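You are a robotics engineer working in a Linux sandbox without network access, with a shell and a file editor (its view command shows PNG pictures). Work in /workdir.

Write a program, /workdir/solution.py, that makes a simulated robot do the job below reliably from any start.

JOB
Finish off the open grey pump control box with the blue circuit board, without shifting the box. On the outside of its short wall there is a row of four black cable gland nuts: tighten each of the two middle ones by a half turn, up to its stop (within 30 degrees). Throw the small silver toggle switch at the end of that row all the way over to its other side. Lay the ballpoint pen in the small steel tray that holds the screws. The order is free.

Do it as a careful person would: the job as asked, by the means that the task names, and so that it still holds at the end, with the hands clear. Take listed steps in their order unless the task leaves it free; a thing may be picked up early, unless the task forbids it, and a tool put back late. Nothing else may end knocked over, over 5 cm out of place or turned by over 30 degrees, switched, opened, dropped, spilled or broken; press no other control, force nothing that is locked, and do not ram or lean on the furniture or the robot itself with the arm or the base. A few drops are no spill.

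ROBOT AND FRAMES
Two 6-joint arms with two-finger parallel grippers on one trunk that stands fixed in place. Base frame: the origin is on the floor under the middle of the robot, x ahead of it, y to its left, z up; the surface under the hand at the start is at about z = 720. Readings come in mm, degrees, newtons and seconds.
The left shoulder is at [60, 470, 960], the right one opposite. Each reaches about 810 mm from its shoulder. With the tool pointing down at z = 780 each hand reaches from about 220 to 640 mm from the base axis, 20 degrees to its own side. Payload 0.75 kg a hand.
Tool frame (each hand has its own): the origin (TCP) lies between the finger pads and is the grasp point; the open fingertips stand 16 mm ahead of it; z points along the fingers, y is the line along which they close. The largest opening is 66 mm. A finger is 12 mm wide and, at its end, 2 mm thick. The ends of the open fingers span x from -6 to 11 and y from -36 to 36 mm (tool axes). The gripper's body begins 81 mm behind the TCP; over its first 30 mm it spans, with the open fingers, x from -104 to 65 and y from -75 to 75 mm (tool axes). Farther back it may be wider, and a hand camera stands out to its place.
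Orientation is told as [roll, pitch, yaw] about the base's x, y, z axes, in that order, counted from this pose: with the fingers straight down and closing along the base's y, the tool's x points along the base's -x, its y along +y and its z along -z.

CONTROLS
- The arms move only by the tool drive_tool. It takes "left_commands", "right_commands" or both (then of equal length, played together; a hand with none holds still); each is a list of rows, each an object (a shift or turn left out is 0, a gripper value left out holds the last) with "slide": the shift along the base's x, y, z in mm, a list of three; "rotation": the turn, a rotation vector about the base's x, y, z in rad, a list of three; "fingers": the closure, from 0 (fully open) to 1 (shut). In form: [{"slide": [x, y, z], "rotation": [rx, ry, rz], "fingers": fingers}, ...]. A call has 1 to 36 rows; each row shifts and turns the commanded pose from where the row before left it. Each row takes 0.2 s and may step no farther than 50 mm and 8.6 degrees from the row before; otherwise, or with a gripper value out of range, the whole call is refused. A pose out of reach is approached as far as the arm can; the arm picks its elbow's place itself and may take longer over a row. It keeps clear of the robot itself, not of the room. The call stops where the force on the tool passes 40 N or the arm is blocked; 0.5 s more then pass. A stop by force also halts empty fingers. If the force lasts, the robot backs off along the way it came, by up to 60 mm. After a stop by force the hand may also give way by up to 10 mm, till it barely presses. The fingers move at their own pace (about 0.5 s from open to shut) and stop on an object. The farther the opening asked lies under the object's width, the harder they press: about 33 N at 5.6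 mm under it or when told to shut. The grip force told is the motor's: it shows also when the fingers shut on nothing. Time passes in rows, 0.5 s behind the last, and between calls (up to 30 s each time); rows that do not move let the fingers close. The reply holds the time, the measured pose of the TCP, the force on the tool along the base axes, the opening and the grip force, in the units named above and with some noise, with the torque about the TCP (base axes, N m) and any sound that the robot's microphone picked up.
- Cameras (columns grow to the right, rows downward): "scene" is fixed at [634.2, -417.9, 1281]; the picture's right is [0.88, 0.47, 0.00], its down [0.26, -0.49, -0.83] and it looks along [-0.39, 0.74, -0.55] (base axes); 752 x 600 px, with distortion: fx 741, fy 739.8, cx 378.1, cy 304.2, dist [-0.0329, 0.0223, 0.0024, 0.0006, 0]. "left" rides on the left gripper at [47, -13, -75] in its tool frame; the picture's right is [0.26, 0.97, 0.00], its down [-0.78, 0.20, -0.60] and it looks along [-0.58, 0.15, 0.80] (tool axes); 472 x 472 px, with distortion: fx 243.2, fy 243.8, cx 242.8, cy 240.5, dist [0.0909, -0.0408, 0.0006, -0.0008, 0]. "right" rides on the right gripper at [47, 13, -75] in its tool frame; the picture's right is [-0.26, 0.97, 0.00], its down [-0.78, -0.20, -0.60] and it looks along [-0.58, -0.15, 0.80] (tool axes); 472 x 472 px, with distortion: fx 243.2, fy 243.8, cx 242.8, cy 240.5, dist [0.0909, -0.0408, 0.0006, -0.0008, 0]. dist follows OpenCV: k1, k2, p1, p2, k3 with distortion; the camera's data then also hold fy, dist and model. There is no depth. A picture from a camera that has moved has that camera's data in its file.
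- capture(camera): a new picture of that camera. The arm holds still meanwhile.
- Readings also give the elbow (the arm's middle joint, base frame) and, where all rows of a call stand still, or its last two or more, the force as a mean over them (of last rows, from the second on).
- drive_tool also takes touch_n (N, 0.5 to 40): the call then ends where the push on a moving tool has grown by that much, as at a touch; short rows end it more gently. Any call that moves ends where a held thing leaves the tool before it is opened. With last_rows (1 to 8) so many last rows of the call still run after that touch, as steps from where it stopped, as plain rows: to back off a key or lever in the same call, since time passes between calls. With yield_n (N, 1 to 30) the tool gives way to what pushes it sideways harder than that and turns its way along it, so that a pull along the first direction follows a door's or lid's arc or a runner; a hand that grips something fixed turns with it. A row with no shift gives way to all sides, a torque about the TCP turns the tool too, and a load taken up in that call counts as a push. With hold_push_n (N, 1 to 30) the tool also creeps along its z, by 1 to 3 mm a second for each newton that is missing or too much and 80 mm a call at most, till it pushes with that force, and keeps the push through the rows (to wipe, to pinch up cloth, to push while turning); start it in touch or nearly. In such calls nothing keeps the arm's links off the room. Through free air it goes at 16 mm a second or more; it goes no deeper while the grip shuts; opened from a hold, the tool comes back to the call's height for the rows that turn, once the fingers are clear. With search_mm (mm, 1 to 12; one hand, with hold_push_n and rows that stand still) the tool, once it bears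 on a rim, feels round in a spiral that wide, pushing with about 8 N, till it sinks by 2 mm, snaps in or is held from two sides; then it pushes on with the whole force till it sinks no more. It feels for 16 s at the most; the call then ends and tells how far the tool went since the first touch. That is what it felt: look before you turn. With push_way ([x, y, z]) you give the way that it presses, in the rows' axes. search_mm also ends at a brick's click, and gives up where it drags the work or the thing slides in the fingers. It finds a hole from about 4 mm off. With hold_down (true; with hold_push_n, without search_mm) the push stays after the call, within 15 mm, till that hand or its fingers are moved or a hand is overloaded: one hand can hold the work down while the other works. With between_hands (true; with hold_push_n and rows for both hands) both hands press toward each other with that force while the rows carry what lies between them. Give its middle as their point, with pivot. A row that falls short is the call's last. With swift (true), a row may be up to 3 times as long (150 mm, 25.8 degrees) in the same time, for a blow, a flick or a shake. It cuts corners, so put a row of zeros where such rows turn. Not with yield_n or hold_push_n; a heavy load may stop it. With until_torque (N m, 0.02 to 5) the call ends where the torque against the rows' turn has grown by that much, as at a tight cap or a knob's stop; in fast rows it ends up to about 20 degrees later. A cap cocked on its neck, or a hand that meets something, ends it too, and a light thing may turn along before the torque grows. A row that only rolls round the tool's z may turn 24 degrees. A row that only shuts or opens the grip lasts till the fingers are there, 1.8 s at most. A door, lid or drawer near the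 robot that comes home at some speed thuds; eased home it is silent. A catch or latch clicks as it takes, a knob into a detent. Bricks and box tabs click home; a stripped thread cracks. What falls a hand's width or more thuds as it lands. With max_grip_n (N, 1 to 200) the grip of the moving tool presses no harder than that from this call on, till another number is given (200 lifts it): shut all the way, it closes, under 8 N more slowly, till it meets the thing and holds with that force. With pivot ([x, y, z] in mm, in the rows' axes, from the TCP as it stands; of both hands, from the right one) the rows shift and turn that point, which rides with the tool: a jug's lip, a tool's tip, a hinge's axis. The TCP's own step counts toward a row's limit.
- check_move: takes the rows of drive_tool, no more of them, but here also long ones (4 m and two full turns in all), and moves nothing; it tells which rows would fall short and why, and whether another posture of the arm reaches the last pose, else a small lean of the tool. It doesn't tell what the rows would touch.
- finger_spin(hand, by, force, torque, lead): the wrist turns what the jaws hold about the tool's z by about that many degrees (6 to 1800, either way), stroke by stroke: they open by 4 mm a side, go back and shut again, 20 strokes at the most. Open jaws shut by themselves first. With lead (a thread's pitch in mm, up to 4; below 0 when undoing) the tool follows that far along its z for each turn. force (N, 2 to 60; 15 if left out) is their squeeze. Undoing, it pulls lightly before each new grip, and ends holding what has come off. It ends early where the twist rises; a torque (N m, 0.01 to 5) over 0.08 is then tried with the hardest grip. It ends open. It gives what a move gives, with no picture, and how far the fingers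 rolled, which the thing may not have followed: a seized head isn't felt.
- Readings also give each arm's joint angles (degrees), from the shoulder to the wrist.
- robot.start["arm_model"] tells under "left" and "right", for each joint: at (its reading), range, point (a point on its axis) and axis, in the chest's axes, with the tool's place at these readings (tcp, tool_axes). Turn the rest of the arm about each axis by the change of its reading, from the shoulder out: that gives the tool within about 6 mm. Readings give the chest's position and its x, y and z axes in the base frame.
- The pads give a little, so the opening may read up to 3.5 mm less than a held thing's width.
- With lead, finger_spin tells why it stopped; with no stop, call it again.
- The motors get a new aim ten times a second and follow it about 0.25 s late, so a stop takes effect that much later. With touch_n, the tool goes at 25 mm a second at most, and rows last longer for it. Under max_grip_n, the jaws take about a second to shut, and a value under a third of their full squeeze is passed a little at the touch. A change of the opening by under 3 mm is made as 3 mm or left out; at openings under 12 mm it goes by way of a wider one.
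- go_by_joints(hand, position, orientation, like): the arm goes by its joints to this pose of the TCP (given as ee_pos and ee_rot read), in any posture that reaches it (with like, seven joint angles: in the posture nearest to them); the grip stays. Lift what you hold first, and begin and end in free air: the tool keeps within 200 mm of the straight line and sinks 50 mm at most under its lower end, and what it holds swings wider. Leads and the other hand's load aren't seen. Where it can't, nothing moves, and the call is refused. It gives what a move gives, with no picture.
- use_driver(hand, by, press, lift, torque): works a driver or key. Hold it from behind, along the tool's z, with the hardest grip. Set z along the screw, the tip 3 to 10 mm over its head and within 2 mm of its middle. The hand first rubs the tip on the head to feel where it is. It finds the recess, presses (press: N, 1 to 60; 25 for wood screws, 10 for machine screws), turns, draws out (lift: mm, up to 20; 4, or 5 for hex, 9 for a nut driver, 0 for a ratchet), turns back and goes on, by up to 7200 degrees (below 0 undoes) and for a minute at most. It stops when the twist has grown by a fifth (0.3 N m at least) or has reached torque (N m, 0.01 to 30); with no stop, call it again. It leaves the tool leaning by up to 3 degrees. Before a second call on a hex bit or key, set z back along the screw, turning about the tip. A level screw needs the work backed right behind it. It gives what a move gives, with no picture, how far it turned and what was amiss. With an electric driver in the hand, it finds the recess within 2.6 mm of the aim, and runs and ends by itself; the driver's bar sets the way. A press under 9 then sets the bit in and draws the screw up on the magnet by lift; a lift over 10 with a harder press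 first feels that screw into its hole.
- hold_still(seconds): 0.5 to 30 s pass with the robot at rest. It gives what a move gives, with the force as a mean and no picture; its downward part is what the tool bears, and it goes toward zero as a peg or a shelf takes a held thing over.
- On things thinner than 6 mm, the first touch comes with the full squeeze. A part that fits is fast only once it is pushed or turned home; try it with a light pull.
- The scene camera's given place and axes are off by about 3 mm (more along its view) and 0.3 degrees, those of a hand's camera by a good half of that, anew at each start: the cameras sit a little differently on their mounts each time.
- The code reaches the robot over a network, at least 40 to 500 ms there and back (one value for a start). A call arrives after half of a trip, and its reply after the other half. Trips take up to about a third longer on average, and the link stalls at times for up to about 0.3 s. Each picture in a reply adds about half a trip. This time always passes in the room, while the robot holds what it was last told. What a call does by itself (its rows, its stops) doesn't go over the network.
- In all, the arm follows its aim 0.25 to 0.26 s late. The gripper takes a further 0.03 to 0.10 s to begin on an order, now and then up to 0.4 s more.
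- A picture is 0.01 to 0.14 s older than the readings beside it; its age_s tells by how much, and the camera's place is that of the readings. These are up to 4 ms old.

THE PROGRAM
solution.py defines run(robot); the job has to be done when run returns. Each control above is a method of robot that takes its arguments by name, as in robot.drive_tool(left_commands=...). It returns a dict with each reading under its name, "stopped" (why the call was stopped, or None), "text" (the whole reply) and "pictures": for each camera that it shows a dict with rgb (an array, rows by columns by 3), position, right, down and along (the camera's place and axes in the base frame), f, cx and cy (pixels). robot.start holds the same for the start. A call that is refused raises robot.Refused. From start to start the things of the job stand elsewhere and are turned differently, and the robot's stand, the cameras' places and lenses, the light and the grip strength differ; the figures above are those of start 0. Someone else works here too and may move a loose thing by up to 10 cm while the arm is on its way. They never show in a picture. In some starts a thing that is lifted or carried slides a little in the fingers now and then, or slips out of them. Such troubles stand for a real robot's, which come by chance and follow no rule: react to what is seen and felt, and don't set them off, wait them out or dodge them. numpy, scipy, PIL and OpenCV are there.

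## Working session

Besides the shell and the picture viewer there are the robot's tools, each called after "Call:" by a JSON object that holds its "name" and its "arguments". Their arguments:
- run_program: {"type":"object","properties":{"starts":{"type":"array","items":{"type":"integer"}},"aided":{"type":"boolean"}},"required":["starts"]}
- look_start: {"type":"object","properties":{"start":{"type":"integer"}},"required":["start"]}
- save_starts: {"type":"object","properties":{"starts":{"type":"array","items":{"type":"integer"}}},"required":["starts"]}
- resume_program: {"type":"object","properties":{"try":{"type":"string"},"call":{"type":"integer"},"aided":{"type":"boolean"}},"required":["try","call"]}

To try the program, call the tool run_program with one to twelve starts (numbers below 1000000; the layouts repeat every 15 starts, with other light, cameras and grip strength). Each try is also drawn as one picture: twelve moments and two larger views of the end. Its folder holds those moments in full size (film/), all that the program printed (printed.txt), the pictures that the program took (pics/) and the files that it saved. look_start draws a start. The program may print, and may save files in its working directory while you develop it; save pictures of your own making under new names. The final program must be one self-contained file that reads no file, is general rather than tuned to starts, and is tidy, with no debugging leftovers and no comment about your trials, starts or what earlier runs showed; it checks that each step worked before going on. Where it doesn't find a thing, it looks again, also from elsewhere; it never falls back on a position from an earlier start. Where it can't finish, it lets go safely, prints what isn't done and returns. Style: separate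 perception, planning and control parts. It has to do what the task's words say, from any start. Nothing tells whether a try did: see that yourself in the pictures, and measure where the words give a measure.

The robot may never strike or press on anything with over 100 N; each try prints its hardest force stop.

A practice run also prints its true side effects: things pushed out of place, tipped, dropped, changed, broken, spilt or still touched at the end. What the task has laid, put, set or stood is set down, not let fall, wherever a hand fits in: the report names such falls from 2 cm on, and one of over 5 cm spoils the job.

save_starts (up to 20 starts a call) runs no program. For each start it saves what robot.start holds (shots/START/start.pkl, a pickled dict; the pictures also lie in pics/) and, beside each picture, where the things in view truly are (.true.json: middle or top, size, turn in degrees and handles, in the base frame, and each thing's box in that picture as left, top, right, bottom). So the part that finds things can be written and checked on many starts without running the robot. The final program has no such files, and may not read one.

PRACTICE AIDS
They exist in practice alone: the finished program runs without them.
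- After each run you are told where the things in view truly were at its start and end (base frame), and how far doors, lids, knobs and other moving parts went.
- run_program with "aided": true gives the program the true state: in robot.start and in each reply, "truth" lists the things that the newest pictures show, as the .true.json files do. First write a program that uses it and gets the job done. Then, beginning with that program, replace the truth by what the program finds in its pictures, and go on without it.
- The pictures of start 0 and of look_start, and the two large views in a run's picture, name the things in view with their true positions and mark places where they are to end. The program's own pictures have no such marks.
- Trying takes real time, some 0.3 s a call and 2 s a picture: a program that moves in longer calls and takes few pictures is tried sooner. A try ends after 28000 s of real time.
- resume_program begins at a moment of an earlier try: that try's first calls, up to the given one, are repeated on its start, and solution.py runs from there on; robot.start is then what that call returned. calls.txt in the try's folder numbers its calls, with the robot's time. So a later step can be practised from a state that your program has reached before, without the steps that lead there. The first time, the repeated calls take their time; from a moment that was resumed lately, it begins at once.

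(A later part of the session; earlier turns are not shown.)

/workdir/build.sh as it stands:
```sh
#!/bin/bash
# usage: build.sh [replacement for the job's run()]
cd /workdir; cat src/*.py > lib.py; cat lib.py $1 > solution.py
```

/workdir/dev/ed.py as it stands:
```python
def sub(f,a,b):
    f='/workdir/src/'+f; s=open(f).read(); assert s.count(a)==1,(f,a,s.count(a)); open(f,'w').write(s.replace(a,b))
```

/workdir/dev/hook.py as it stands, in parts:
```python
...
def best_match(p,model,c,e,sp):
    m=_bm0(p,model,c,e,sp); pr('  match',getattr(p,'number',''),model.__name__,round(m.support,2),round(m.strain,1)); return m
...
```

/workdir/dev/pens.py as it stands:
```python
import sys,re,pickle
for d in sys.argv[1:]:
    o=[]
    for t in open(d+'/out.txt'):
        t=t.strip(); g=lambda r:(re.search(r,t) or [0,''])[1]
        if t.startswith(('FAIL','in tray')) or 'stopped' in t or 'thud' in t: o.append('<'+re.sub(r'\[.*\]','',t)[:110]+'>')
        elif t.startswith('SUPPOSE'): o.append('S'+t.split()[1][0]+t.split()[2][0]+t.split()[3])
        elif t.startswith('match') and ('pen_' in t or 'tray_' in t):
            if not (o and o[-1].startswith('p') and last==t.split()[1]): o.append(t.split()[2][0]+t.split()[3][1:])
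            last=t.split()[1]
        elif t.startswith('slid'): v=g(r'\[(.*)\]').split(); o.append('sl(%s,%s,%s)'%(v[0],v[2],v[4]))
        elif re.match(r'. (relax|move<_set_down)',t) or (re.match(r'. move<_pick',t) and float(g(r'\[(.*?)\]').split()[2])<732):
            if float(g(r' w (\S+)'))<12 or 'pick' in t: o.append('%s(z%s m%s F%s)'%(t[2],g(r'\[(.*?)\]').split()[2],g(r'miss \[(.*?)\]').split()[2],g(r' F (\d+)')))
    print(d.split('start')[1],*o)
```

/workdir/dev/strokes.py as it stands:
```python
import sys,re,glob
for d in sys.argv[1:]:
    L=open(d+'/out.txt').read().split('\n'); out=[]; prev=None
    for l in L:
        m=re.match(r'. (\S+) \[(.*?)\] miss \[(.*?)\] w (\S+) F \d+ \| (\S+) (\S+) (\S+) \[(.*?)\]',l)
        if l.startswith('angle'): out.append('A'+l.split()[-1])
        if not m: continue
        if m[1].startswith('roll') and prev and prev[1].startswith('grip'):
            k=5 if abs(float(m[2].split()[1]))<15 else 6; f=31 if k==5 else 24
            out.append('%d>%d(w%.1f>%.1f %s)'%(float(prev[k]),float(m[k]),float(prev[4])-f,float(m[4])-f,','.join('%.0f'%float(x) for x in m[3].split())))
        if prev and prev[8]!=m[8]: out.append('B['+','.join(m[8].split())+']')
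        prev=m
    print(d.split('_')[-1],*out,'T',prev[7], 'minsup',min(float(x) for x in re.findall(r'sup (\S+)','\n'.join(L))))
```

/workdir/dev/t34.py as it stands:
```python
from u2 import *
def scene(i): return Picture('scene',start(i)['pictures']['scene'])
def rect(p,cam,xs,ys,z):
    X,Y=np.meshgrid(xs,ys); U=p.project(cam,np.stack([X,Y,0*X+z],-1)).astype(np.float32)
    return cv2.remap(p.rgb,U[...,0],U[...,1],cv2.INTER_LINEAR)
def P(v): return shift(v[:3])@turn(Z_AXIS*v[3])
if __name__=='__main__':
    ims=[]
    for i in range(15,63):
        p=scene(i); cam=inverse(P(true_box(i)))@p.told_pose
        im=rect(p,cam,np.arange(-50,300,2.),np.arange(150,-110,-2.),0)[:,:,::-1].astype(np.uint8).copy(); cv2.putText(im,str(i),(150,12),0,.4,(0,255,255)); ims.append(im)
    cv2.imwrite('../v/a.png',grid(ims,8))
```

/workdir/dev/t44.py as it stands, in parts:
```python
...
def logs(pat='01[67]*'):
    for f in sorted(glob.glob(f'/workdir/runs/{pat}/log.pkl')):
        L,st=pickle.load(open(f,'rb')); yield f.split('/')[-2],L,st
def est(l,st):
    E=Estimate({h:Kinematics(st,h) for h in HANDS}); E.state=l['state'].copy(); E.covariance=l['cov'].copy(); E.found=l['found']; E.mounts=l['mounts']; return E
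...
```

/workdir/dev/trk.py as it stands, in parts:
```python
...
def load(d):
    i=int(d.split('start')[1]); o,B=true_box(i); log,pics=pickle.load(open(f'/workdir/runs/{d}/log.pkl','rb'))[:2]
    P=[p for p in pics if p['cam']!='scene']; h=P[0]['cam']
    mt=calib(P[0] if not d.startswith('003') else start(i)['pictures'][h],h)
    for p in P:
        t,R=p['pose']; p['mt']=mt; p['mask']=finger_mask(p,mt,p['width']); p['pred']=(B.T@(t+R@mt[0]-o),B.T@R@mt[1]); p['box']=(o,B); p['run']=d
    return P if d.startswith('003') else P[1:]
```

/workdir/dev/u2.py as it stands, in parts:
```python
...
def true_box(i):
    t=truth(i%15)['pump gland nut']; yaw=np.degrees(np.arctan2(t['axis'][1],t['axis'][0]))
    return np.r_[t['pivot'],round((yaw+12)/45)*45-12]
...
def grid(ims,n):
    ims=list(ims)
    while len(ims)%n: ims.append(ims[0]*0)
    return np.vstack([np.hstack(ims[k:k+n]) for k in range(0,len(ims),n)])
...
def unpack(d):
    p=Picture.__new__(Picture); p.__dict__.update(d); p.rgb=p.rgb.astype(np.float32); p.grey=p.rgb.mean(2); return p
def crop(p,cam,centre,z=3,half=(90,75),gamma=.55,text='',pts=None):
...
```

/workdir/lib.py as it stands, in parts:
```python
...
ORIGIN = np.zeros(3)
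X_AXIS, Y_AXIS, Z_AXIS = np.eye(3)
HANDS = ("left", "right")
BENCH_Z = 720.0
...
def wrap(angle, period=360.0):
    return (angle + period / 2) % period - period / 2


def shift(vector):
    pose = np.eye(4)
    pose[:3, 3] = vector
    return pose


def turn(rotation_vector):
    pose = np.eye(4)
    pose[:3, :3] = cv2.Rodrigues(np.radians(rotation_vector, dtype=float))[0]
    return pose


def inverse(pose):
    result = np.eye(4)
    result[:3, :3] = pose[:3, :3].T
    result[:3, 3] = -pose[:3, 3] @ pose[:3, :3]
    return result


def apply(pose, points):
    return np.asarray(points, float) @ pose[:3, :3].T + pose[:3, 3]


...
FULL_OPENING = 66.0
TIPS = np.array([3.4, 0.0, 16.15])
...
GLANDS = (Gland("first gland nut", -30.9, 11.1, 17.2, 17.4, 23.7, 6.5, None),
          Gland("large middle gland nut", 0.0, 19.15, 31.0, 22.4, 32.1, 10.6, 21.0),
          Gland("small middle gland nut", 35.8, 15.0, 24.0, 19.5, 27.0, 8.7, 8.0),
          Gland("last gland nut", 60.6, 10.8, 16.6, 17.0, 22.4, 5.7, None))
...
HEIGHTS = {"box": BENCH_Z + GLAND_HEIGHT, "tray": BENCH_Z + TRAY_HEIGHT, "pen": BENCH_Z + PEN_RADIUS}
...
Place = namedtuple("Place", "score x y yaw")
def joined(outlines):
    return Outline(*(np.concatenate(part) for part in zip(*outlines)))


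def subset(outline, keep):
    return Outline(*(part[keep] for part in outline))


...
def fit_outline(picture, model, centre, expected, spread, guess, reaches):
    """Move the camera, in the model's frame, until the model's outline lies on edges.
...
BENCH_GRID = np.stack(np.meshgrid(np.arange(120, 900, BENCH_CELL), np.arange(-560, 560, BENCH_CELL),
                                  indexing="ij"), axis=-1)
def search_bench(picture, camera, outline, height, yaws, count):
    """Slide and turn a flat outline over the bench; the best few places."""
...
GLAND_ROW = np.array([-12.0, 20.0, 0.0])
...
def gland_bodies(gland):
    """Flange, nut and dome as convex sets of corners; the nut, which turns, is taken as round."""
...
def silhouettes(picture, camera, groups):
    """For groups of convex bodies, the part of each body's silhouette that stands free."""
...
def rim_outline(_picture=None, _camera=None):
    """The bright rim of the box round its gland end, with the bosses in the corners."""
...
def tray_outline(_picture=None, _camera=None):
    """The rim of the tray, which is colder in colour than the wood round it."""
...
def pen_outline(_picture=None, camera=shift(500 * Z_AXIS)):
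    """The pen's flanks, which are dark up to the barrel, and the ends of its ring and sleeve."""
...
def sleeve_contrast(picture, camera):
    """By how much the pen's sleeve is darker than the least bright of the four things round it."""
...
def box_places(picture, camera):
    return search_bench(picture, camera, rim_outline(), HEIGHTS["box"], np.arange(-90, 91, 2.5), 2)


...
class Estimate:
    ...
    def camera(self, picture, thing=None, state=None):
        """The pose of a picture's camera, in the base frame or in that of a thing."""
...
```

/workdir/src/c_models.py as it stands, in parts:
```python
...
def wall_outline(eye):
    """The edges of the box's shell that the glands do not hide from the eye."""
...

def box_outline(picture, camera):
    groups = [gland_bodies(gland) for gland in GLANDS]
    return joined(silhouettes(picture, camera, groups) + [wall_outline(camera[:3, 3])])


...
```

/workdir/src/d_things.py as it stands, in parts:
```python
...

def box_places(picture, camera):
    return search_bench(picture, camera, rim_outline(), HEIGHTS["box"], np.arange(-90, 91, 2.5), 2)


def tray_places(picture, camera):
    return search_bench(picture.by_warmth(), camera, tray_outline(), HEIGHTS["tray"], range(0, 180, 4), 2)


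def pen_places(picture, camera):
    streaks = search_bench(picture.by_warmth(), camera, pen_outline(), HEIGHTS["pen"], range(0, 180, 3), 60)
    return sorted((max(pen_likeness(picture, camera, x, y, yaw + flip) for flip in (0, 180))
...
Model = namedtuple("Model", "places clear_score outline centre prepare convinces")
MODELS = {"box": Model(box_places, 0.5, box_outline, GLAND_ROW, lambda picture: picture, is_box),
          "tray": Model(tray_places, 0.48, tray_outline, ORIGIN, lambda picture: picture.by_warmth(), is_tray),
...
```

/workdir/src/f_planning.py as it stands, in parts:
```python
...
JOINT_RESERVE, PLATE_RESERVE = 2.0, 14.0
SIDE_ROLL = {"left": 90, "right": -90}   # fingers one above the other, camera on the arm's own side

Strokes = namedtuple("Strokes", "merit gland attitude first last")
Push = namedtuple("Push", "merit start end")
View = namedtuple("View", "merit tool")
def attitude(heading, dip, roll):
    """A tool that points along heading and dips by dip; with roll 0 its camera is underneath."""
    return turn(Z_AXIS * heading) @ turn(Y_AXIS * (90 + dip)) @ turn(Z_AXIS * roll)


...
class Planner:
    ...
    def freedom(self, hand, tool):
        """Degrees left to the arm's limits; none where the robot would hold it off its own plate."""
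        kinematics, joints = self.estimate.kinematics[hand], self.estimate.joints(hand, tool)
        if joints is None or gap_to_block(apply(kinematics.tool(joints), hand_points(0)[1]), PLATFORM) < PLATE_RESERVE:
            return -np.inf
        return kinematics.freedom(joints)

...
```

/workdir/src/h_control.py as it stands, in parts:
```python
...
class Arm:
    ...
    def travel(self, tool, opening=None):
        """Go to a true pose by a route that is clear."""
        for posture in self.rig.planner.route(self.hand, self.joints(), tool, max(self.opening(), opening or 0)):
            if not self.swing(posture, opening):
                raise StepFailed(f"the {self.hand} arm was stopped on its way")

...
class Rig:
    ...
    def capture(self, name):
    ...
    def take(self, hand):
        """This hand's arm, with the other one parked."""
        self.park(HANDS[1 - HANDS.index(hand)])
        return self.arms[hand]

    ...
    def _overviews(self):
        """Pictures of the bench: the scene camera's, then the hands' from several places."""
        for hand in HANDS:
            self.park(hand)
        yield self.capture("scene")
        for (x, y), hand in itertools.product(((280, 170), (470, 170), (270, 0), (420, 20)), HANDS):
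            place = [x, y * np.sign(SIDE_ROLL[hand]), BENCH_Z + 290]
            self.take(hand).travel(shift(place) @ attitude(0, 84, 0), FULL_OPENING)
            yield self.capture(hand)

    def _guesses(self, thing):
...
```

```bash
cd /workdir && cut -c1-100 runs/022_start73/out.txt | sed -n 22,62p; cd dev; cat > t61.py <<'E'
from t44 import *
L,st=pickle.load(open('/workdir/runs/022_start73/log.pkl','rb'))
ims=[]
for i in range(2,12):
    l=L[i]; p=unpack(l['p']); E=est(l,st); print(i,p.name,[np.round(x,2) for x in box_places(p,E.camera(p))])
    if i in (3,4,6,7,10,11): ims.append(cv2.resize(p.rgb[:,:,::-1].astype(np.uint8),(500,440)))
cv2.imwrite('/workdir/v/a.png',grid(ims,3))
E
python t61.py
```

```text
l travel<_overviews [279. 170.3 992.5] miss [ 0.7 0.3 -1. ] w 65.9 F 1 | 0.0 0.0 -25.0 [0 0 0]
l travel<park [ 295.4 422.7 1035.7] miss [-1.1 -0.3 1.9] w 65.9 F 7 | 0.0 0.0 -25.0 [0 0 0]
r travel<_overviews [ 279. -169.2 991.6] miss [ 0.7 0.8 -2. ] w 65.9 F 7 | 0.0 0.0 -25.0 [0 0 0]
r travel<park [ 294.6 -422.8 1036.2] miss [-1.9 0.2 2.4] w 65.9 F 3 | 0.0 0.0 -25.0 [0 0 0]
l travel<_overviews [470.8 171.2 993.8] miss [2.5 1.2 0.2] w 65.9 F 10 | 0.0 0.0 -25.0 [0 0 0]
l travel<park [ 295. 422.7 1035.3] miss [-1.5 -0.3 1.4] w 65.9 F 3 | 0.0 0.0 -25.0 [0 0 0]
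r travel<_overviews [ 470.6 -168. 992.3] miss [ 2.3 2. -1.2] w 65.9 F 10 | 0.0 0.0 -25.0 [0 0 0]
r travel<park [ 294.8 -423.1 1035.4] miss [-1.7 -0.1 1.6] w 65.9 F 3 | 0.0 0.0 -25.0 [0 0 0]
l travel<_overviews [269.6 0.8 993.9] miss [1.3 0.8 0.3] w 65.9 F 6 | 0.0 0.0 -25.0 [0 0 0]
l travel<park [ 296.8 422.9 1034.7] miss [ 0.3 -0.1 0.9] w 65.9 F 2 | 0.0 0.0 -25.0 [0 0 0]
r travel<_overviews [268.4 -1. 994.9] miss [ 0.1 -1. 1.3] w 65.9 F 6 | 0.0 0.0 -25.0 [0 0 0]
r travel<park [ 296.6 -422.9 1035.1] miss [0.1 0.1 1.2] w 65.9 F 2 | 0.0 0.0 -25.0 [0 0 0]
FAIL the left arm has no clear way
l travel<_overviews [278.8 169.9 991.9] miss [ 0.5 -0.1 -1.7] w 65.9 F 2 | 0.0 0.0 -25.0 [0 0 0]
l travel<park [ 294.8 422.5 1036.9] miss [-1.7 -0.5 3. ] w 65.9 F 3 | 0.0 0.0 -25.0 [0 0 0]
r travel<_overviews [ 278.8 -170.3 992.2] miss [ 0.5 -0.3 -1.3] w 65.9 F 4 | 0.0 0.0 -25.0 [0 0 0]
r travel<park [ 295. -423.1 1036.5] miss [-1.5 -0.1 2.7] w 65.9 F 7 | 0.0 0.0 -25.0 [0 0 0]
l travel<_overviews [470.3 170.1 993.7] miss [2. 0.1 0.1] w 65.9 F 14 | 0.0 0.0 -25.0 [0 0 0]
l travel<park [ 295.2 423. 1035.1] miss [-1.3 -0. 1.3] w 65.9 F 2 | 0.0 0.0 -25.0 [0 0 0]
r travel<_overviews [ 470.7 -169.7 993.1] miss [ 2.4 0.3 -0.4] w 65.9 F 9 | 0.0 0.0 -25.0 [0 0 0]
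r travel<park [ 294.5 -423.8 1035.1] miss [-2. -0.8 1.2] w 65.9 F 3 | 0.0 0.0 -25.0 [0 0 0]
l travel<_overviews [269.8 -0.2 992.1] miss [ 1.5 -0.2 -1.5] w 65.9 F 19 | 0.0 0.0 -25.0 [0 0 0]
l travel<park [ 295.2 423. 1035.1] miss [-1.3 -0. 1.3] w 65.9 F 7 | 0.0 0.0 -25.0 [0 0 0]
r travel<_overviews [269.4 -0.9 995.1] miss [ 1.1 -0.9 1.5] w 65.9 F 6 | 0.0 0.0 -25.0 [0 0 0]
r travel<park [ 295.8 -423.7 1034.6] miss [-0.7 -0.7 0.7] w 65.9 F 6 | 0.0 0.0 -25.0 [0 0 0]
FAIL the left arm has no clear way
l travel<_overviews [279.9 169.7 991.2] miss [ 1.6 -0.3 -2.3] w 65.9 F 13 | 0.0 0.0 -25.0 [0 0 0]
l travel<park [ 295. 423.2 1036.7] miss [-1.5 0.2 2.8] w 65.9 F 3 | 0.0 0.0 -25.0 [0 0 0]
r travel<_overviews [ 279.2 -168.6 992.6] miss [ 0.9 1.4 -1. ] w 65.9 F 6 | 0.0 0.0 -25.0 [0 0 0]
r travel<park [ 294.1 -423.5 1036.6] miss [-2.4 -0.5 2.7] w 65.9 F 5 | 0.0 0.0 -25.0 [0 0 0]
l travel<_overviews [470.2 171. 994.5] miss [1.9 1. 0.9] w 65.9 F 5 | 0.0 0.0 -25.0 [0 0 0]
l travel<park [ 295.2 423.8 1035.3] miss [-1.3 0.8 1.5] w 65.9 F 5 | 0.0 0.0 -25.0 [0 0 0]
r travel<_overviews [ 470.9 -169.2 993.8] miss [2.6 0.8 0.2] w 65.9 F 3 | 0.0 0.0 -25.0 [0 0 0]
r travel<park [ 296.1 -423.7 1035.5] miss [-0.4 -0.7 1.6] w 65.9 F 6 | 0.0 0.0 -25.0 [0 0 0]
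l travel<_overviews [270.5 1.8 994.5] miss [2.2 1.8 0.9] w 65.9 F 9 | 0.0 0.0 -25.0 [0 0 0]
l travel<park [ 296.7 423.1 1035.1] miss [0.2 0.1 1.2] w 65.9 F 4 | 0.0 0.0 -25.0 [0 0 0]
r travel<_overviews [269.9 -1. 993.8] miss [ 1.6 -1. 0.2] w 65.9 F 8 | 0.0 0.0 -25.0 [0 0 0]
r travel<park [ 296. -424.4 1034.7] miss [-0.5 -1.4 0.8] w 65.9 F 7 | 0.0 0.0 -25.0 [0 0 0]
FAIL the left arm has no clear way
l travel<_overviews [279.2 171. 991.4] miss [ 0.9 1. -2.1] w 65.9 F 3 | 0.0 0.0 -25.0 [0 0 0]
l travel<park [ 294.6 422.4 1036. ] miss [-1.9 -0.6 2.1] w 65.9 F 12 | 0.0 0.0 -25.0 [0 0 0]
2 scene [array([  0.43, 556.  , -96.  , -12.5 ]), array([   0.27,  500.  , -162.  ,    0.  ])]
3 scene [array([  0.45, 556.  , -96.  , -12.5 ]), array([   0.29,  370.  , -130.  ,    0.  ])]
4 left [array([  0.28, 628.  , 116.  ,   0.  ]), array([  0.28, 630.  , 300.  ,   0.  ])]
5 right [array([   0.37,  686.  , -166.  ,   80.  ]), array([   0.3,  796. , -182. ,   80. ])]
6 left [array([  0.23, 592.  , 204.  ,  90.  ]), array([  0.23, 676.  , 118.  ,   0.  ])]
7 right [array([   0.36,  712.  , -190.  ,   80.  ]), array([   0.33,  648.  , -178.  ,   80.  ])]
8 left [array([   0.34,  546.  , -116.  ,  -15.  ]), array([  0.31, 712.  , -46.  ,  75.  ])]
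9 right [array([   0.43,  690.  , -180.  ,   77.5 ]), array([  0.37, 594.  , -96.  , -12.5 ])]
10 scene [array([  0.45, 556.  , -96.  , -12.5 ]), array([   0.29,  502.  , -182.  ,    0.  ])]
11 left [array([  0.27, 628.  , 116.  ,   0.  ]), array([  0.26, 630.  , 298.  ,   0.  ])]
```

View /workdir/v/a.png

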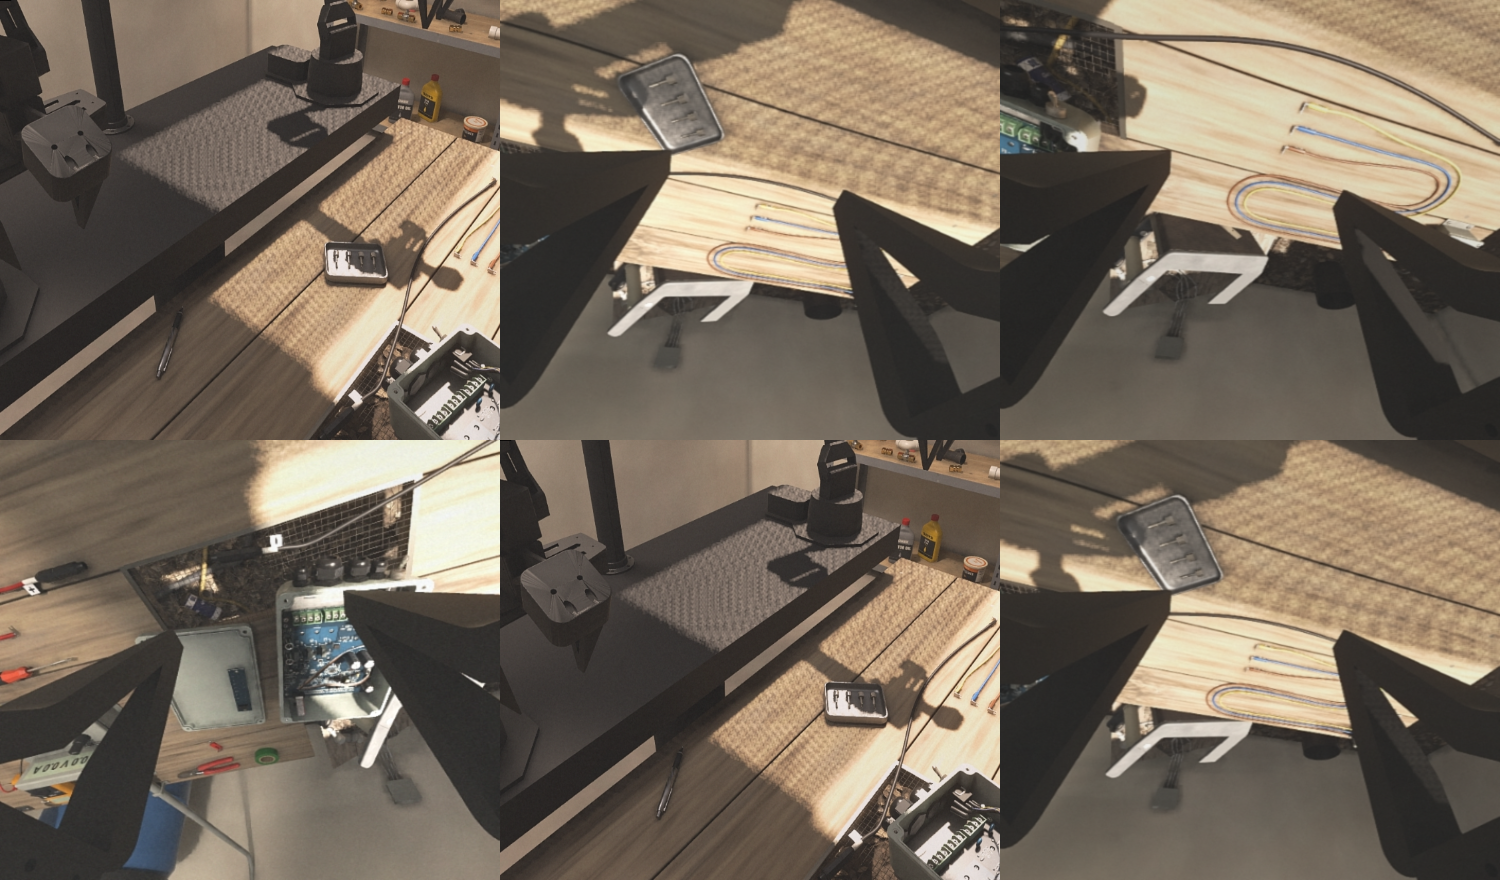

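```bash
cd /workdir/dev; cat t51.py
```

```text
from t34 import *
from multiprocessing import Pool
cv2.setNumThreads(1)
def f(i):
    p=scene(i); out=[]
    for what in MODELS:
        if what=='box': T=true_box(i)[[0,1,3]]
        else: t=truth(i%15)[{'pen':'ballpoint pen','tray':'screw tray'}[what]]; T=np.r_[t['centre'][:2],t['yaw']]
        c=MODELS[what].places(p,p.told_pose)[0]; out.append((c.score,np.hypot(*(T[:2]-c[1:3]))<25 and abs(wrap(c.yaw-T[2],180 if what=='tray' else 360))<10))
    return out
if __name__=='__main__':
    R=np.array(Pool(2).map(f,range(75)))
    for k,w in enumerate(MODELS): print(w,'true',np.percentile(R[R[:,k,1]>0,k,0],[0,5,15,50]),'false tops',[(i,round(R[i,k,0],2)) for i in range(75) if not R[i,k,1]])
```

```bash
cd /workdir/dev; cat > t62.py <<'E'
from t34 import scene
from t44 import *
from multiprocessing import Pool
cv2.setNumThreads(1)
def glands(p,c): return joined(silhouettes(p,c,[gland_bodies(g) for g in GLANDS]))
def cands(p,cam,T):
    out=[]
    for pl in search_bench(p,cam,rim_outline(),HEIGHTS['box'],np.arange(-90,91,2.5),6):
        e=inverse(shift([pl.x,pl.y,HEIGHTS['box']])@turn(Z_AXIS*pl.yaw))@cam
        sp=np.diag(np.square([5,5,5,1.5,1.5,2]))
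        m=fit_outline(p,rim_outline,GLAND_ROW,e,sp,e,(4,3,2,2))
        g=fit_outline(p,glands,GLAND_ROW,m.camera,sp/25,m.camera,(2,2))
        out.append((np.hypot(pl.x-T[0],pl.y-T[1])<50 and abs(wrap(pl.yaw-T[3]))<10,pl.score,m.support,g.support))
    return out
def f(i):
    p=scene(i); return cands(p,p.told_pose,true_box(i))
def h(a):
    f,i=a; L,st=pickle.load(open(f,'rb')); l=L[i]; p=unpack(l['p']); return cands(p,est(l,st).camera(p),true_box(int(f.split('start')[1].split('/')[0])))
if __name__=='__main__':
    A=[]
    for fn in sorted(glob.glob('/workdir/runs/0[12]*/log.pkl')):
        try: L,st=pickle.load(open(fn,'rb')); A+=[(fn,i) for i,l in enumerate(L) if '_overviews' in l.get('tag','') and l['p']['name']!='scene'][:6]
        except Exception as e: pass
    del L
    P=Pool(2); R=np.array(P.map(f,range(75))); H=np.array(P.map(h,A)); pickle.dump((R,H,A),open('t62.pkl','wb'))
    for n,X in (('scene',R),('hand',H)):
        X=X.reshape(-1,4); X=np.c_[X,X[:,1]+X[:,2]+X[:,3]]
        print(n,len(X),int(X[:,0].sum())); print('true\n',np.percentile(X[X[:,0]>0,1:],[0,5,15,50],axis=0).T); print('false\n',np.percentile(X[X[:,0]==0,1:],[50,95,99,100],axis=0).T)
E
time OMP_NUM_THREADS=1 python t62.py
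```

```text
scene 450 98
true
 [[0.24 0.26 0.28 0.57]
 [0.36 0.4  0.44 0.78]
 [0.13 0.18 0.21 0.31]
 [0.82 0.86 0.95 1.74]]
false
 [[0.29 0.45 0.51 0.55]
 [0.46 0.9  0.96 0.97]
 [0.13 0.33 0.4  0.46]
 [0.9  1.35 1.56 1.61]]
hand 108 13
true
 [[0.24 0.27 0.3  0.33]
 [0.55 0.58 0.61 0.78]
 [0.17 0.29 0.41 0.56]
 [1.05 1.15 1.42 1.64]]
false
 [[0.25 0.35 0.43 0.49]
 [0.41 0.63 0.73 0.74]
 [0.17 0.41 0.51 0.57]
 [0.87 1.23 1.27 1.27]]
real	1m28.522s
user	2m40.362s
sys	0m2.161s
```

```bash
cd /workdir/dev; python - <<'E'
import pickle,numpy as np
np.set_printoptions(precision=2,suppress=True,linewidth=200)
R,H,A=pickle.load(open('t62.pkl','rb'))
for w in ((1,0,0),(1,1,1),(2,1,2),(1,0,1),(1,1,2),(2,1,4)):
    w=np.array(w)/sum(w); print(w)
    for n,X in (('scene',R),('hand',H)):
        s=X[...,1:]@w; k=s.argmax(1); ok=X[np.arange(len(X)),k,0]>0; top=s.max(1)
        print('  ',n,ok.sum(),'of',(X[...,0].max(1)>0).sum(),'true',np.percentile(top[ok],[0,5,15,50]),'false tops',np.sort(top[~ok])[-4:])
s=R[...,1:]@[1,1,1]
for i in range(75):
    if not R[i,s[i].argmax(),0]: print(i,R[i,:3].ravel())
E
```

```text
[1. 0. 0.]
   scene 73 of 75 true [0.39 0.43 0.51 0.61] false tops [0.27 0.47]
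   hand 9 of 12 true [0.31 0.31 0.32 0.34] false tops [0.32 0.36 0.37 0.43]
[0.33 0.33 0.33]
   scene 75 of 75 true [0.42 0.5  0.54 0.61] false tops []
   hand 11 of 12 true [0.49 0.5  0.52 0.59] false tops [0.33 0.36 0.41 0.42]
[0.4 0.2 0.4]
   scene 75 of 75 true [0.42 0.46 0.5  0.56] false tops []
   hand 11 of 12 true [0.46 0.46 0.47 0.55] false tops [0.28 0.29 0.37 0.37]
[0.5 0.  0.5]
   scene 75 of 75 true [0.35 0.4  0.43 0.48] false tops []
   hand 11 of 12 true [0.38 0.38 0.4  0.48] false tops [0.21 0.25 0.31 0.35]
[0.25 0.25 0.5 ]
   scene 75 of 75 true [0.4  0.46 0.49 0.54] false tops []
   hand 12 of 12 true [0.39 0.45 0.49 0.58] false tops [0.28 0.29 0.3  0.39]
[0.29 0.14 0.57]
   scene 75 of 75 true [0.36 0.42 0.45 0.5 ] false tops []
   hand 12 of 12 true [0.36 0.41 0.46 0.55] false tops [0.23 0.25 0.28 0.38]
```

```bash
cd /workdir/dev && python - <<'E'
from ed import sub
sub('d_things.py','''def box_places(picture, camera):
    return search_bench(picture, camera, rim_outline(), HEIGHTS["box"], np.arange(-90, 91, 2.5), 2)
''','''def box_places(picture, camera):
    """Rims, ranked by how well they fit and by whether the glands stand beside them."""
    places, spread = [], np.diag(np.square([5, 5, 5, 1.5, 1.5, 2]))
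    for score, x, y, yaw in search_bench(picture, camera, rim_outline(), HEIGHTS["box"], np.arange(-90, 91, 2.5), 6):
        guess = inverse(shift([x, y, HEIGHTS["box"]]) @ turn(Z_AXIS * yaw)) @ camera
        rim = fit_outline(picture, rim_outline, GLAND_ROW, guess, spread, guess, (4, 3, 2, 2))
        glands = fit_outline(picture, gland_outline, GLAND_ROW, rim.camera, spread / 25, rim.camera, (2, 2))
        places.append(Place((score + rim.support + 2 * glands.support) / 4, x, y, yaw))
    return sorted(places, reverse=True)
''')
sub('d_things.py','Model(box_places, 0.5,','Model(box_places, 0.41,')
sub('c_models.py','''def box_outline(picture, camera):
    groups = [gland_bodies(gland) for gland in GLANDS]
    return joined(silhouettes(picture, camera, groups) + [wall_outline(camera[:3, 3])])
''','''def gland_outline(picture, camera):
    return joined(silhouettes(picture, camera, [gland_bodies(gland) for gland in GLANDS]))


def box_outline(picture, camera):
    return joined([gland_outline(picture, camera), wall_outline(camera[:3, 3])])
''')
sub('h_control.py','''        for (x, y), hand in itertools.product(((280, 170), (470, 170), (270, 0), (420, 20)), HANDS):
            place = [x, y * np.sign(SIDE_ROLL[hand]), BENCH_Z + 290]
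            self.take(hand).travel(shift(place) @ attitude(0, 84, 0), FULL_OPENING)
            yield self.capture(hand)
''','''        for (x, y, dip), hand in itertools.product(SURVEY, HANDS):
            tool = shift([x, y * np.sign(SIDE_ROLL[hand]), BENCH_Z + 290]) @ attitude(0, dip, 0)
            if self.planner.freedom(hand, tool) > JOINT_RESERVE:
                self.take(hand).travel(tool, FULL_OPENING)
                yield self.capture(hand)
''')
sub('f_planning.py','''
Strokes = namedtuple''','''SURVEY = ((280, 170, 84), (400, 150, 68), (270, 0, 84), (360, 20, 70))   # x, y and dip of the left hand

Strokes = namedtuple''')
E
cd ..; python - <<'E'
import glob,re,collections,numpy as np
D=collections.defaultdict(list)
for f in glob.glob('runs/02[0-2]*/out.txt'):
    tag=''
    for l in open(f):
        if l[:2] in('l ','r '): tag=l.split()[1]
        m=re.match(r'match \d+ box_outline (\S+)',l)
        if m: D[tag].append(float(m[1]))
for k,v in D.items(): print(k,len(v),np.percentile(v,[0,5,50]))
E
python dev/strokes.py runs/022_start6* runs/022_start7[012] | sed 's/ [0-9]*>[0-9]*(w1[0-9]\.[^)]*)//g; s/(w[^)]*)//g'; python dev/pens.py runs/022_start6* runs/022_start7[012] | cut -c1-330;  python dev/pens.py runs/022_start73 | sed 's/<FAIL the left arm has no clear way>//g' | cut -c1-600
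```

```text
travel<view_wall 200 [0.46 0.54 0.67]
travel<close_in 42 [0.35  0.403 0.63 ]
roll_towards<_stroke 117 [0.45 0.49 0.57]
grip<_stroke 117 [0.47  0.506 0.6  ]
move<_push 11 [0.34 0.34 0.53]
travel<_work 16 [0.33   0.4275 0.57  ]
travel<_push 4 [0.58  0.58  0.605]
start64 1>69 70>132 131>180 A24 A24 0>19 20>78 78>137 139>180 A10 ANone A8 T 25.0 minsup 0.56
start66 0>25 25>80 79>141 140>180 B[1,0,0] A20 A21 0>21 21>77 77>74 B[2,0,0] 74>133 B[1,-1,0] 134>180 B[2,0,0] B[1,-1,0] A9 A7 B[2,-1,0] T 25.0 minsup 0.34
start68 0>26 B[0,-1,0] 24>71 71>138 138>180 B[0,0,0] A17 A19 0>15 18>30 B[0,-1,0] 30>88 88>148 148>180 A6 A8 T 25.0 minsup 0.34
start69 0>63 63>134 134>180 A26 A25 0>19 20>79 79>142 141>180 A14 A12 B[1,0,0] T 25.0 minsup 0.46
start70 0>72 71>126 127>180 ANone A24 ANone A25 0>24 24>83 83>142 B[1,0,0] 142>180 A11 A8 T 25.0 minsup 0.46
start71 0>64 65>130 130>180 A25 A24 0>22 22>79 B[0,1,0] 80>137 137>180 B[1,1,0] A10 A8 T 25.0 minsup 0.58
start72 0>65 65>136 B[0,1,0] 136>180 B[1,0,0] A20 A22 0>25 B[1,-1,0] B[1,0,0] 24>77 B[2,0,0] 78>137 B[3,2,0] 138>180 A8 A8 T 25.0 minsup 0.48
64 Sbs0.57 Sts0.6 <l roll_towards<_stroke  stopped stopped in row 16 (left hand): the held thing left the tool; the commanded pos> t.95 Sps1.18 p.78 t.88 p.81 p.7 p.63 m(z725.1 m4.9 F1) r(z726.3 m1.2 F14) t.79 p.89 sl(-6.,0.5,0.5) t.78 p.79 sl(-0.2,-0.4,1.6) t.81 m(z739.6 m4.1 F16) r(z739.8 m0.1 F3) t.91 p.66 <in tray True>
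66 Sbs0.63 Sts0.63 Sps1.3 <r roll_towards<_stroke  stopped stopped in row 9 (right hand): the held thing left the tool; the commanded pos> t.92 p.78 t.85 p.47 p.47 p.55 m(z728.3 m5.6 F16) r(z729.4 m1.1 F12) t.84 p.65 sl(0.,-0.,0.) t.89 p.78 sl(0.3,-1.1,-4.9) t.86 m(z740.6 m4.6 F2) r(z740.8 m0.2 F4) t.86 p.46 <in tray True>
68 Sbs0.6 Sts0.68 Sps1.49 <r roll_towards<_stroke  stopped stopped in row 7 (right hand): the held thing left the tool; the commanded pos> t.94 p.67 t.93 p.75 p.79 p.69 m(z725.4 m5.3 F10) r(z725.9 m0.4 F12) t.77 p.75 sl(-0.,0.4,-5.9) t.61 p.72 sl(-0.,-0.4,0.6) t.6 m(z737.6 m2.9 F12) r(z737.7 m0.1 F8) t.89 p.78 <in tray True>
69 Sbs0.55 Sts0.67 Sps1.33 <l roll_towards<_stroke  stopped stopped in row 19 (left hand): the held thing left the tool; the commanded pos> t.88 p.82 t.75 p.63 p.72 p.66 m(z722.5 m3.2 F6) r(z722.8 m0.3 F2) t.65 p.87 sl(-2.,1.1,2.) t.48 p.88 sl(-0.1,0.4,0.) t.46 m(z735.5 m0.8 F7) r(z735.1 m-0.4 F14) t.82 p.84 <in tray True>
70 Sbs0.76 Sts0.58 Sps1.21 t.88 p.78 t.9 p.71 p.73 p.7 m(z726.5 m4.6 F23) r(z727.8 m1.3 F19) t.77 p.83 sl(4.6,-0.2,-3.8) t.78 p.81 sl(0.,0.3,-0.3) t.75 m(z738.3 m4.9 F7) r(z738.2 m-0.1 F2) t.8 p.87 <in tray True>
71 Sbs0.58 Sts0.6 Sps1.5 <l roll_towards<_stroke  stopped stopped in row 9 (left hand): the held thing left the tool; the commanded pose> t.75 p.75 t.77 p.8 p.77 p.7 m(z722.6 m3.4 F10) r(z722.9 m0.3 F3) t.71 p.77 sl(-0.3,1.5,-0.7) t.58 p.75 sl(1.1,-3.5,0.6) t.59 m(z735.2 m1.5 F5) r(z736.5 m1.3 F11) t.69 p.86 <in tray True>
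72 Sbs0.62 Sts0.62 Sps1.26 <l roll_towards<_stroke  stopped stopped in row 18 (left hand): the held thing left the tool; the commanded pos> t.91 p.76 t.84 p.77 p.67 p.65 m(z725. m4.9 F10) r(z725.4 m0.4 F3) t.76 p.75 sl(-1.9,0.7,-0.) t.56 p.76 sl(-0.1,-0.2,0.4) t.56 m(z736.6 m2.8 F10) r(z737.1 m0.5 F7) t.88 p.82 <in tray True>
73 Sts0.67 Sps1.23                   t.93 p.64 t.83 p.65 p.66 p.68 m(z727.6 m3.9 F12) r(z727.8 m0.2 F4) t.76 p.78 sl(2.1,0.1,-1.3) t.79 p.78 sl(0.8,0.1,1.1) t.81 m(z740.6 m4.4 F7) r(z741. m0.4 F3) t.89 p.42 <in tray False> <FAIL it is not seen in the tray> t.88 p.4 <in tray False> p.02 p.04 p.01 <FAIL the pen is not seen where it should be>  t.88 p.4 <in tray False> p.13 p.13 p.08 <FAIL the pen is not seen where it should be>  t.89 p.39 <in tray False> p.17 p.14 p.14 <FAIL the pen is not seen where it should be>  t.9 p.4 <in tray False> p.18 p.24 p.13 <FAIL the pen is not seen where it should 
```

```bash
cd /workdir; grep -E "_lay|_set_down|slid|_look_out" runs/022_start73/out.txt | sed 's/| 0.0 0.0 -25.0 \[0 0 0\]//' | cut -c1-150; ./build.sh dev/hook.py; cd dev; cat > t61.py <<'E'
from t44 import *
L,st=pickle.load(open('/workdir/runs/022_start73/log.pkl','rb'))
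k=max(i for i,l in enumerate(L) if '_lay' in l['tag']); ims=[]
for i in (k,k+1):
    l=L[i]; p=unpack(l['p']); cam=l['fits']['tray']; ims.append(crop(p,cam,ORIGIN,z=2.5,half=(160,120),gamma=.8,pts=[tray_outline().points]))
pickle.dump(([L[k+1]],st),open('l73.pkl','wb'))
tray = shift([*BENCH_GRID.mean((0, 1)), 0])
dark_end, spread = subset(pen_outline(), pen_outline().signed), np.diag(np.square([4, 4, 5, 0.5, 8, 4]))
for s, x, y, yaw in search_bench(p, tray @ cam, dark_end, 0, range(0, 360, 5), 15):
    guess = inverse(shift([x, y, 0]) @ turn(Z_AXIS * yaw)) @ tray @ cam
    m = best_match(p, pen_outline, ORIGIN, guess, spread); print(round(s,2),(cam@inverse(m.camera))[:3,3].round(),yaw,round(m.support,2),round(sleeve_contrast(p,m.camera),2))
cv2.imwrite('/workdir/v/a.png',grid(ims,2))
E
python t61.py
```

```text
r move<_look_out [383. 94.8 757.4] miss [-0.1 -1.1 -1.9] w 8.0 F 4  pen [390 95 755] -131.0 [749.0, 762.0]
slid [ 2.1 -0.2 0.1 0. -1.3 -0.8]
r move<_lay [385.2 97.4 752.9] miss [-0.2 -0.9 -2.3] w 8.0 F 8  pen [391 99 750] -129.0 [733.0, 767.0]
slid [ 0.8 -0.1 0.1 0. 1.1 -0. ]
r move<_lay [386.5 98.9 756.6] miss [ 0.4 -0. 1.4] w 8.0 F 3  pen [393 101 754] -129.0 [738.0, 770.0]
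r move<_set_down [388.3 100.4 740.6] miss [2.2 1.5 4.4] w 8.0 F 7  pen [395 102 738] -130.0 [722.0, 754.0]
r relax<_set_down [388.6 100.7 741. ] miss [0.3 0.3 0.4] w 8.0 F 3  pen [395 103 738] -130.0 [722.0, 754.0]
r grip<_set_down [388.6 101. 741.5] miss [0.4 0.5 0.9] w 17.0 F 5  pen [396 102 737] -130.0 [720.0, 755.0]
r move<_set_down [368. 85.2 771.1] miss [ 1. -0.9 -1.5] w 17.0 F 4  pen [396 102 737] -130.0 [720.0, 755.0]
0.63 [-28. -52.  -1.] 180.0 0.42 0.08
0.61 [ 61. -52.   1.] 0.0 0.4 0.05
0.6 [-127.  -57.   -3.] 160.0 0.54 0.0
0.58 [-26. -91.  -3.] 155.0 0.38 -0.0
0.57 [  49. -126.   -2.] 335.0 0.43 0.05
0.57 [-196. -132.    4.] 230.0 0.54 0.2
0.57 [  87. -149.   -2.] 330.0 0.36 -0.0
0.56 [-32.  17.  -4.] 105.0 0.43 -0.02
0.55 [63. 47. -0.] 0.0 0.35 0.01
0.55 [-36.  68.   0.] 90.0 0.41 -0.06
0.53 [-308. -198.   -1.] 220.0 0.44 -0.0
0.53 [-59. -86.  -4.] 335.0 0.48 0.02
0.53 [  13. -110.    2.] 150.0 0.36 -0.05
0.52 [-164. -103.    4.] 230.0 0.59 -0.1
0.52 [40. 13. -5.] 85.0 0.36 -0.04
```

View /workdir/v/a.png

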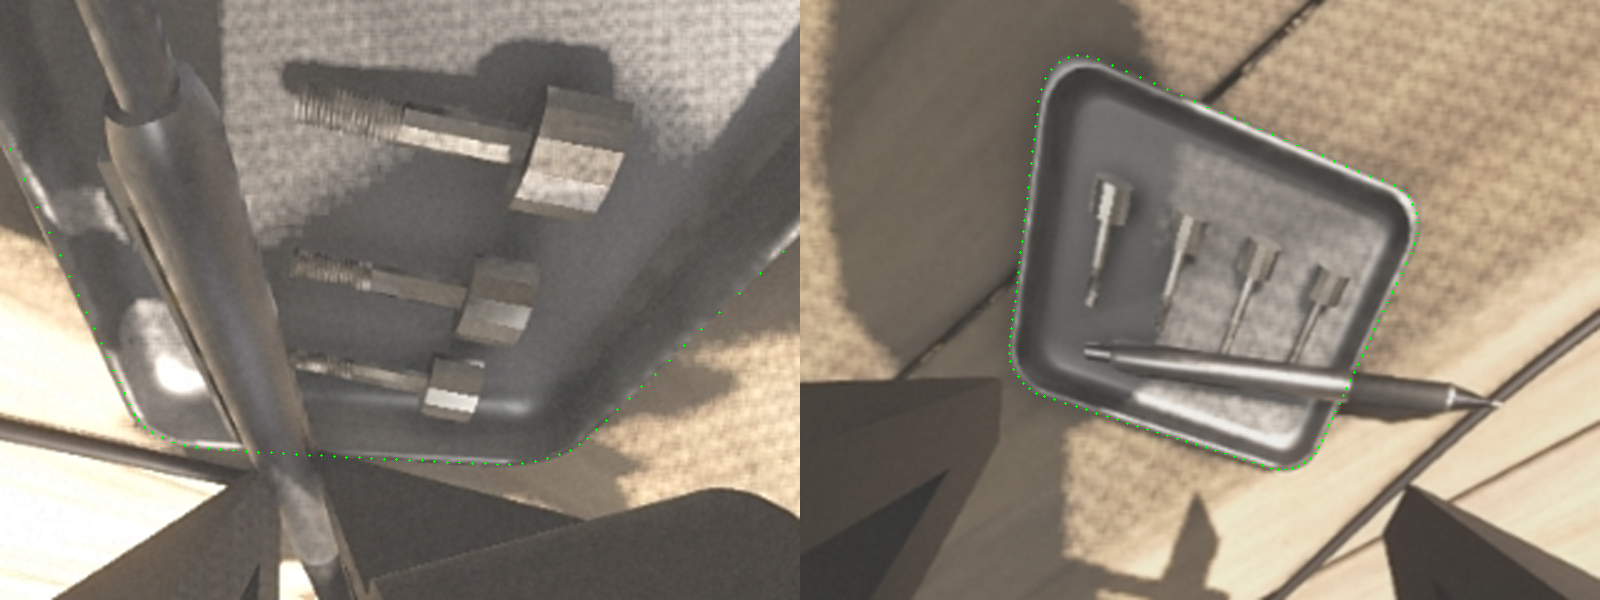

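```bash
cd /workdir/dev; cat > t63.py <<'E'
from t44 import *
np.set_printoptions(precision=0)
def P(t): return shift(t['centre'])@turn(Z_AXIS*t['yaw'])
for name,L,st in logs(sys.argv[1]):
    ks=[i for i,l in enumerate(L) if '_lay' in l['tag'] and 'tray' in l['fits']]
    if not ks: continue
    k=ks[-1]; l=L[k]; T=l['truth']; rel=lambda T:(inverse(P(T['screw tray']))@P(T['ballpoint pen']))[:3,3]-[0,0,8]
    Mi=inverse(l['mounts'][l['p']['name']]); tool=l['fits']['tray']@Mi
    j=max(i for i in range(k) if '_pick' in L[i]['tag'] and 'pen' in L[i]['fits']); cam=L[j]['fits']['pen']
    print(name[1:],l['p']['name'][0],'tips',apply(tool,TIPS),'pen',rel(T),'final',rel(L[-1]['truth']),'cam/tray',l['fits']['tray'][:3,3],'cam/pen',cam[:3,3])
E
python t63.py '0[12][802]*'
```

```text
18_start30 l tips [-12. -17.  15.] pen [-10. -18.  16.] final [-11. -19.   0.] cam/tray [-38.  27. 105.] cam/pen [-28. -13. 113.]
18_start39 r tips [-14.  23.  16.] pen [-13.  20.  19.] final [-14.  22.   1.] cam/tray [ -3. -37.  93.] cam/pen [-41.  10. 102.]
18_start41 r tips [-13. -21.  20.] pen [-13. -17.  22.] final [-10. -18.  -1.] cam/tray [-37.  34. 104.] cam/pen [-44.  10. 106.]
18_start44 r tips [-11. -23.  22.] pen [-11. -23.  21.] final [-15. -22.   0.] cam/tray [ 34.  14. 104.] cam/pen [ -5.  12. 115.]
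18_start48 r tips [-13.  22.  15.] pen [-15.  19.  14.] final [-17.  18.  -1.] cam/tray [28. 99. 71.] cam/pen [104. -14.  56.]
18_start49 r tips [-11.  25.  14.] pen [ 13. -21.  15.] final [ 12. -24.   4.] cam/tray [-39. -44.  84.] cam/pen [-60.  10.  99.]
18_start51 l tips [-14. -21.  18.] pen [-12. -21.  16.] final [-13. -18.  -1.] cam/tray [-46. -27. 115.] cam/pen [ 18. -27. 116.]
18_start58 l tips [-12. -21.  12.] pen [-11. -25.  22.] final [ -9. -25.   1.] cam/tray [ 12. -73.  95.] cam/pen [60. 13. 97.]
20_start60 l tips [-11. -18.  13.] pen [-10. -19.  16.] final [-10. -18.  -1.] cam/tray [-33.  13. 107.] cam/pen [-25. -14. 111.]
20_start61 r tips [-12. -23.  19.] pen [-12. -20.  19.] final [-10. -21.   0.] cam/tray [-35.  59.  76.] cam/pen [-78.  14.  84.]
20_start62 l tips [-14. -21.  15.] pen [-13. -18.  18.] final [-12. -19.  -1.] cam/tray [-38.  33.  97.] cam/pen [-44. -10. 107.]
20_start63 r tips [-14.  19.  18.] pen [-16.  14.  17.] final [-18.  13.   3.] cam/tray [26. 97. 70.] cam/pen [104. -15.  54.]
22_start64 r tips [-11. -28.  16.] pen [-12. -21.  15.] final [-15. -23.   0.] cam/tray [-2. 49. 80.] cam/pen [-61.  11.  98.]
22_start66 l tips [-14. -19.  20.] pen [-12. -19.  15.] final [-13. -17.  -1.] cam/tray [-46. -27. 118.] cam/pen [ 18. -28. 117.]
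22_start68 l tips [-15.  21.  19.] pen [-14.  19.  20.] final [-16.  18.   0.] cam/tray [ 29. -22. 104.] cam/pen [-23. -12. 115.]
22_start69 r tips [-14.  25.  17.] pen [-14.  19.  20.] final [-13.  20.   0.] cam/tray [ -2. -38.  95.] cam/pen [-41.  13. 104.]
22_start70 l tips [-15.  16.  15.] pen [-15.  20.  13.] final [-12.  16.  -1.] cam/tray [ -3.  12. 117.] cam/pen [ 16. -12. 119.]
22_start71 r tips [-12. -21.  15.] pen [-12. -19.  18.] final [-11. -20.   0.] cam/tray [-35.  33.  98.] cam/pen [-43.  11. 106.]
22_start72 r tips [-10. -24.  16.] pen [-12. -20.  17.] final [ -8. -20.   0.] cam/tray [-49.  40.  87.] cam/pen [-60.  15.  99.]
22_start73 r tips [-12. -24.  21.] pen [-12. -31.  18.] final [-12. -34.   1.] cam/tray [-13.  70.  60.] cam/pen [94.  6. 74.]
```

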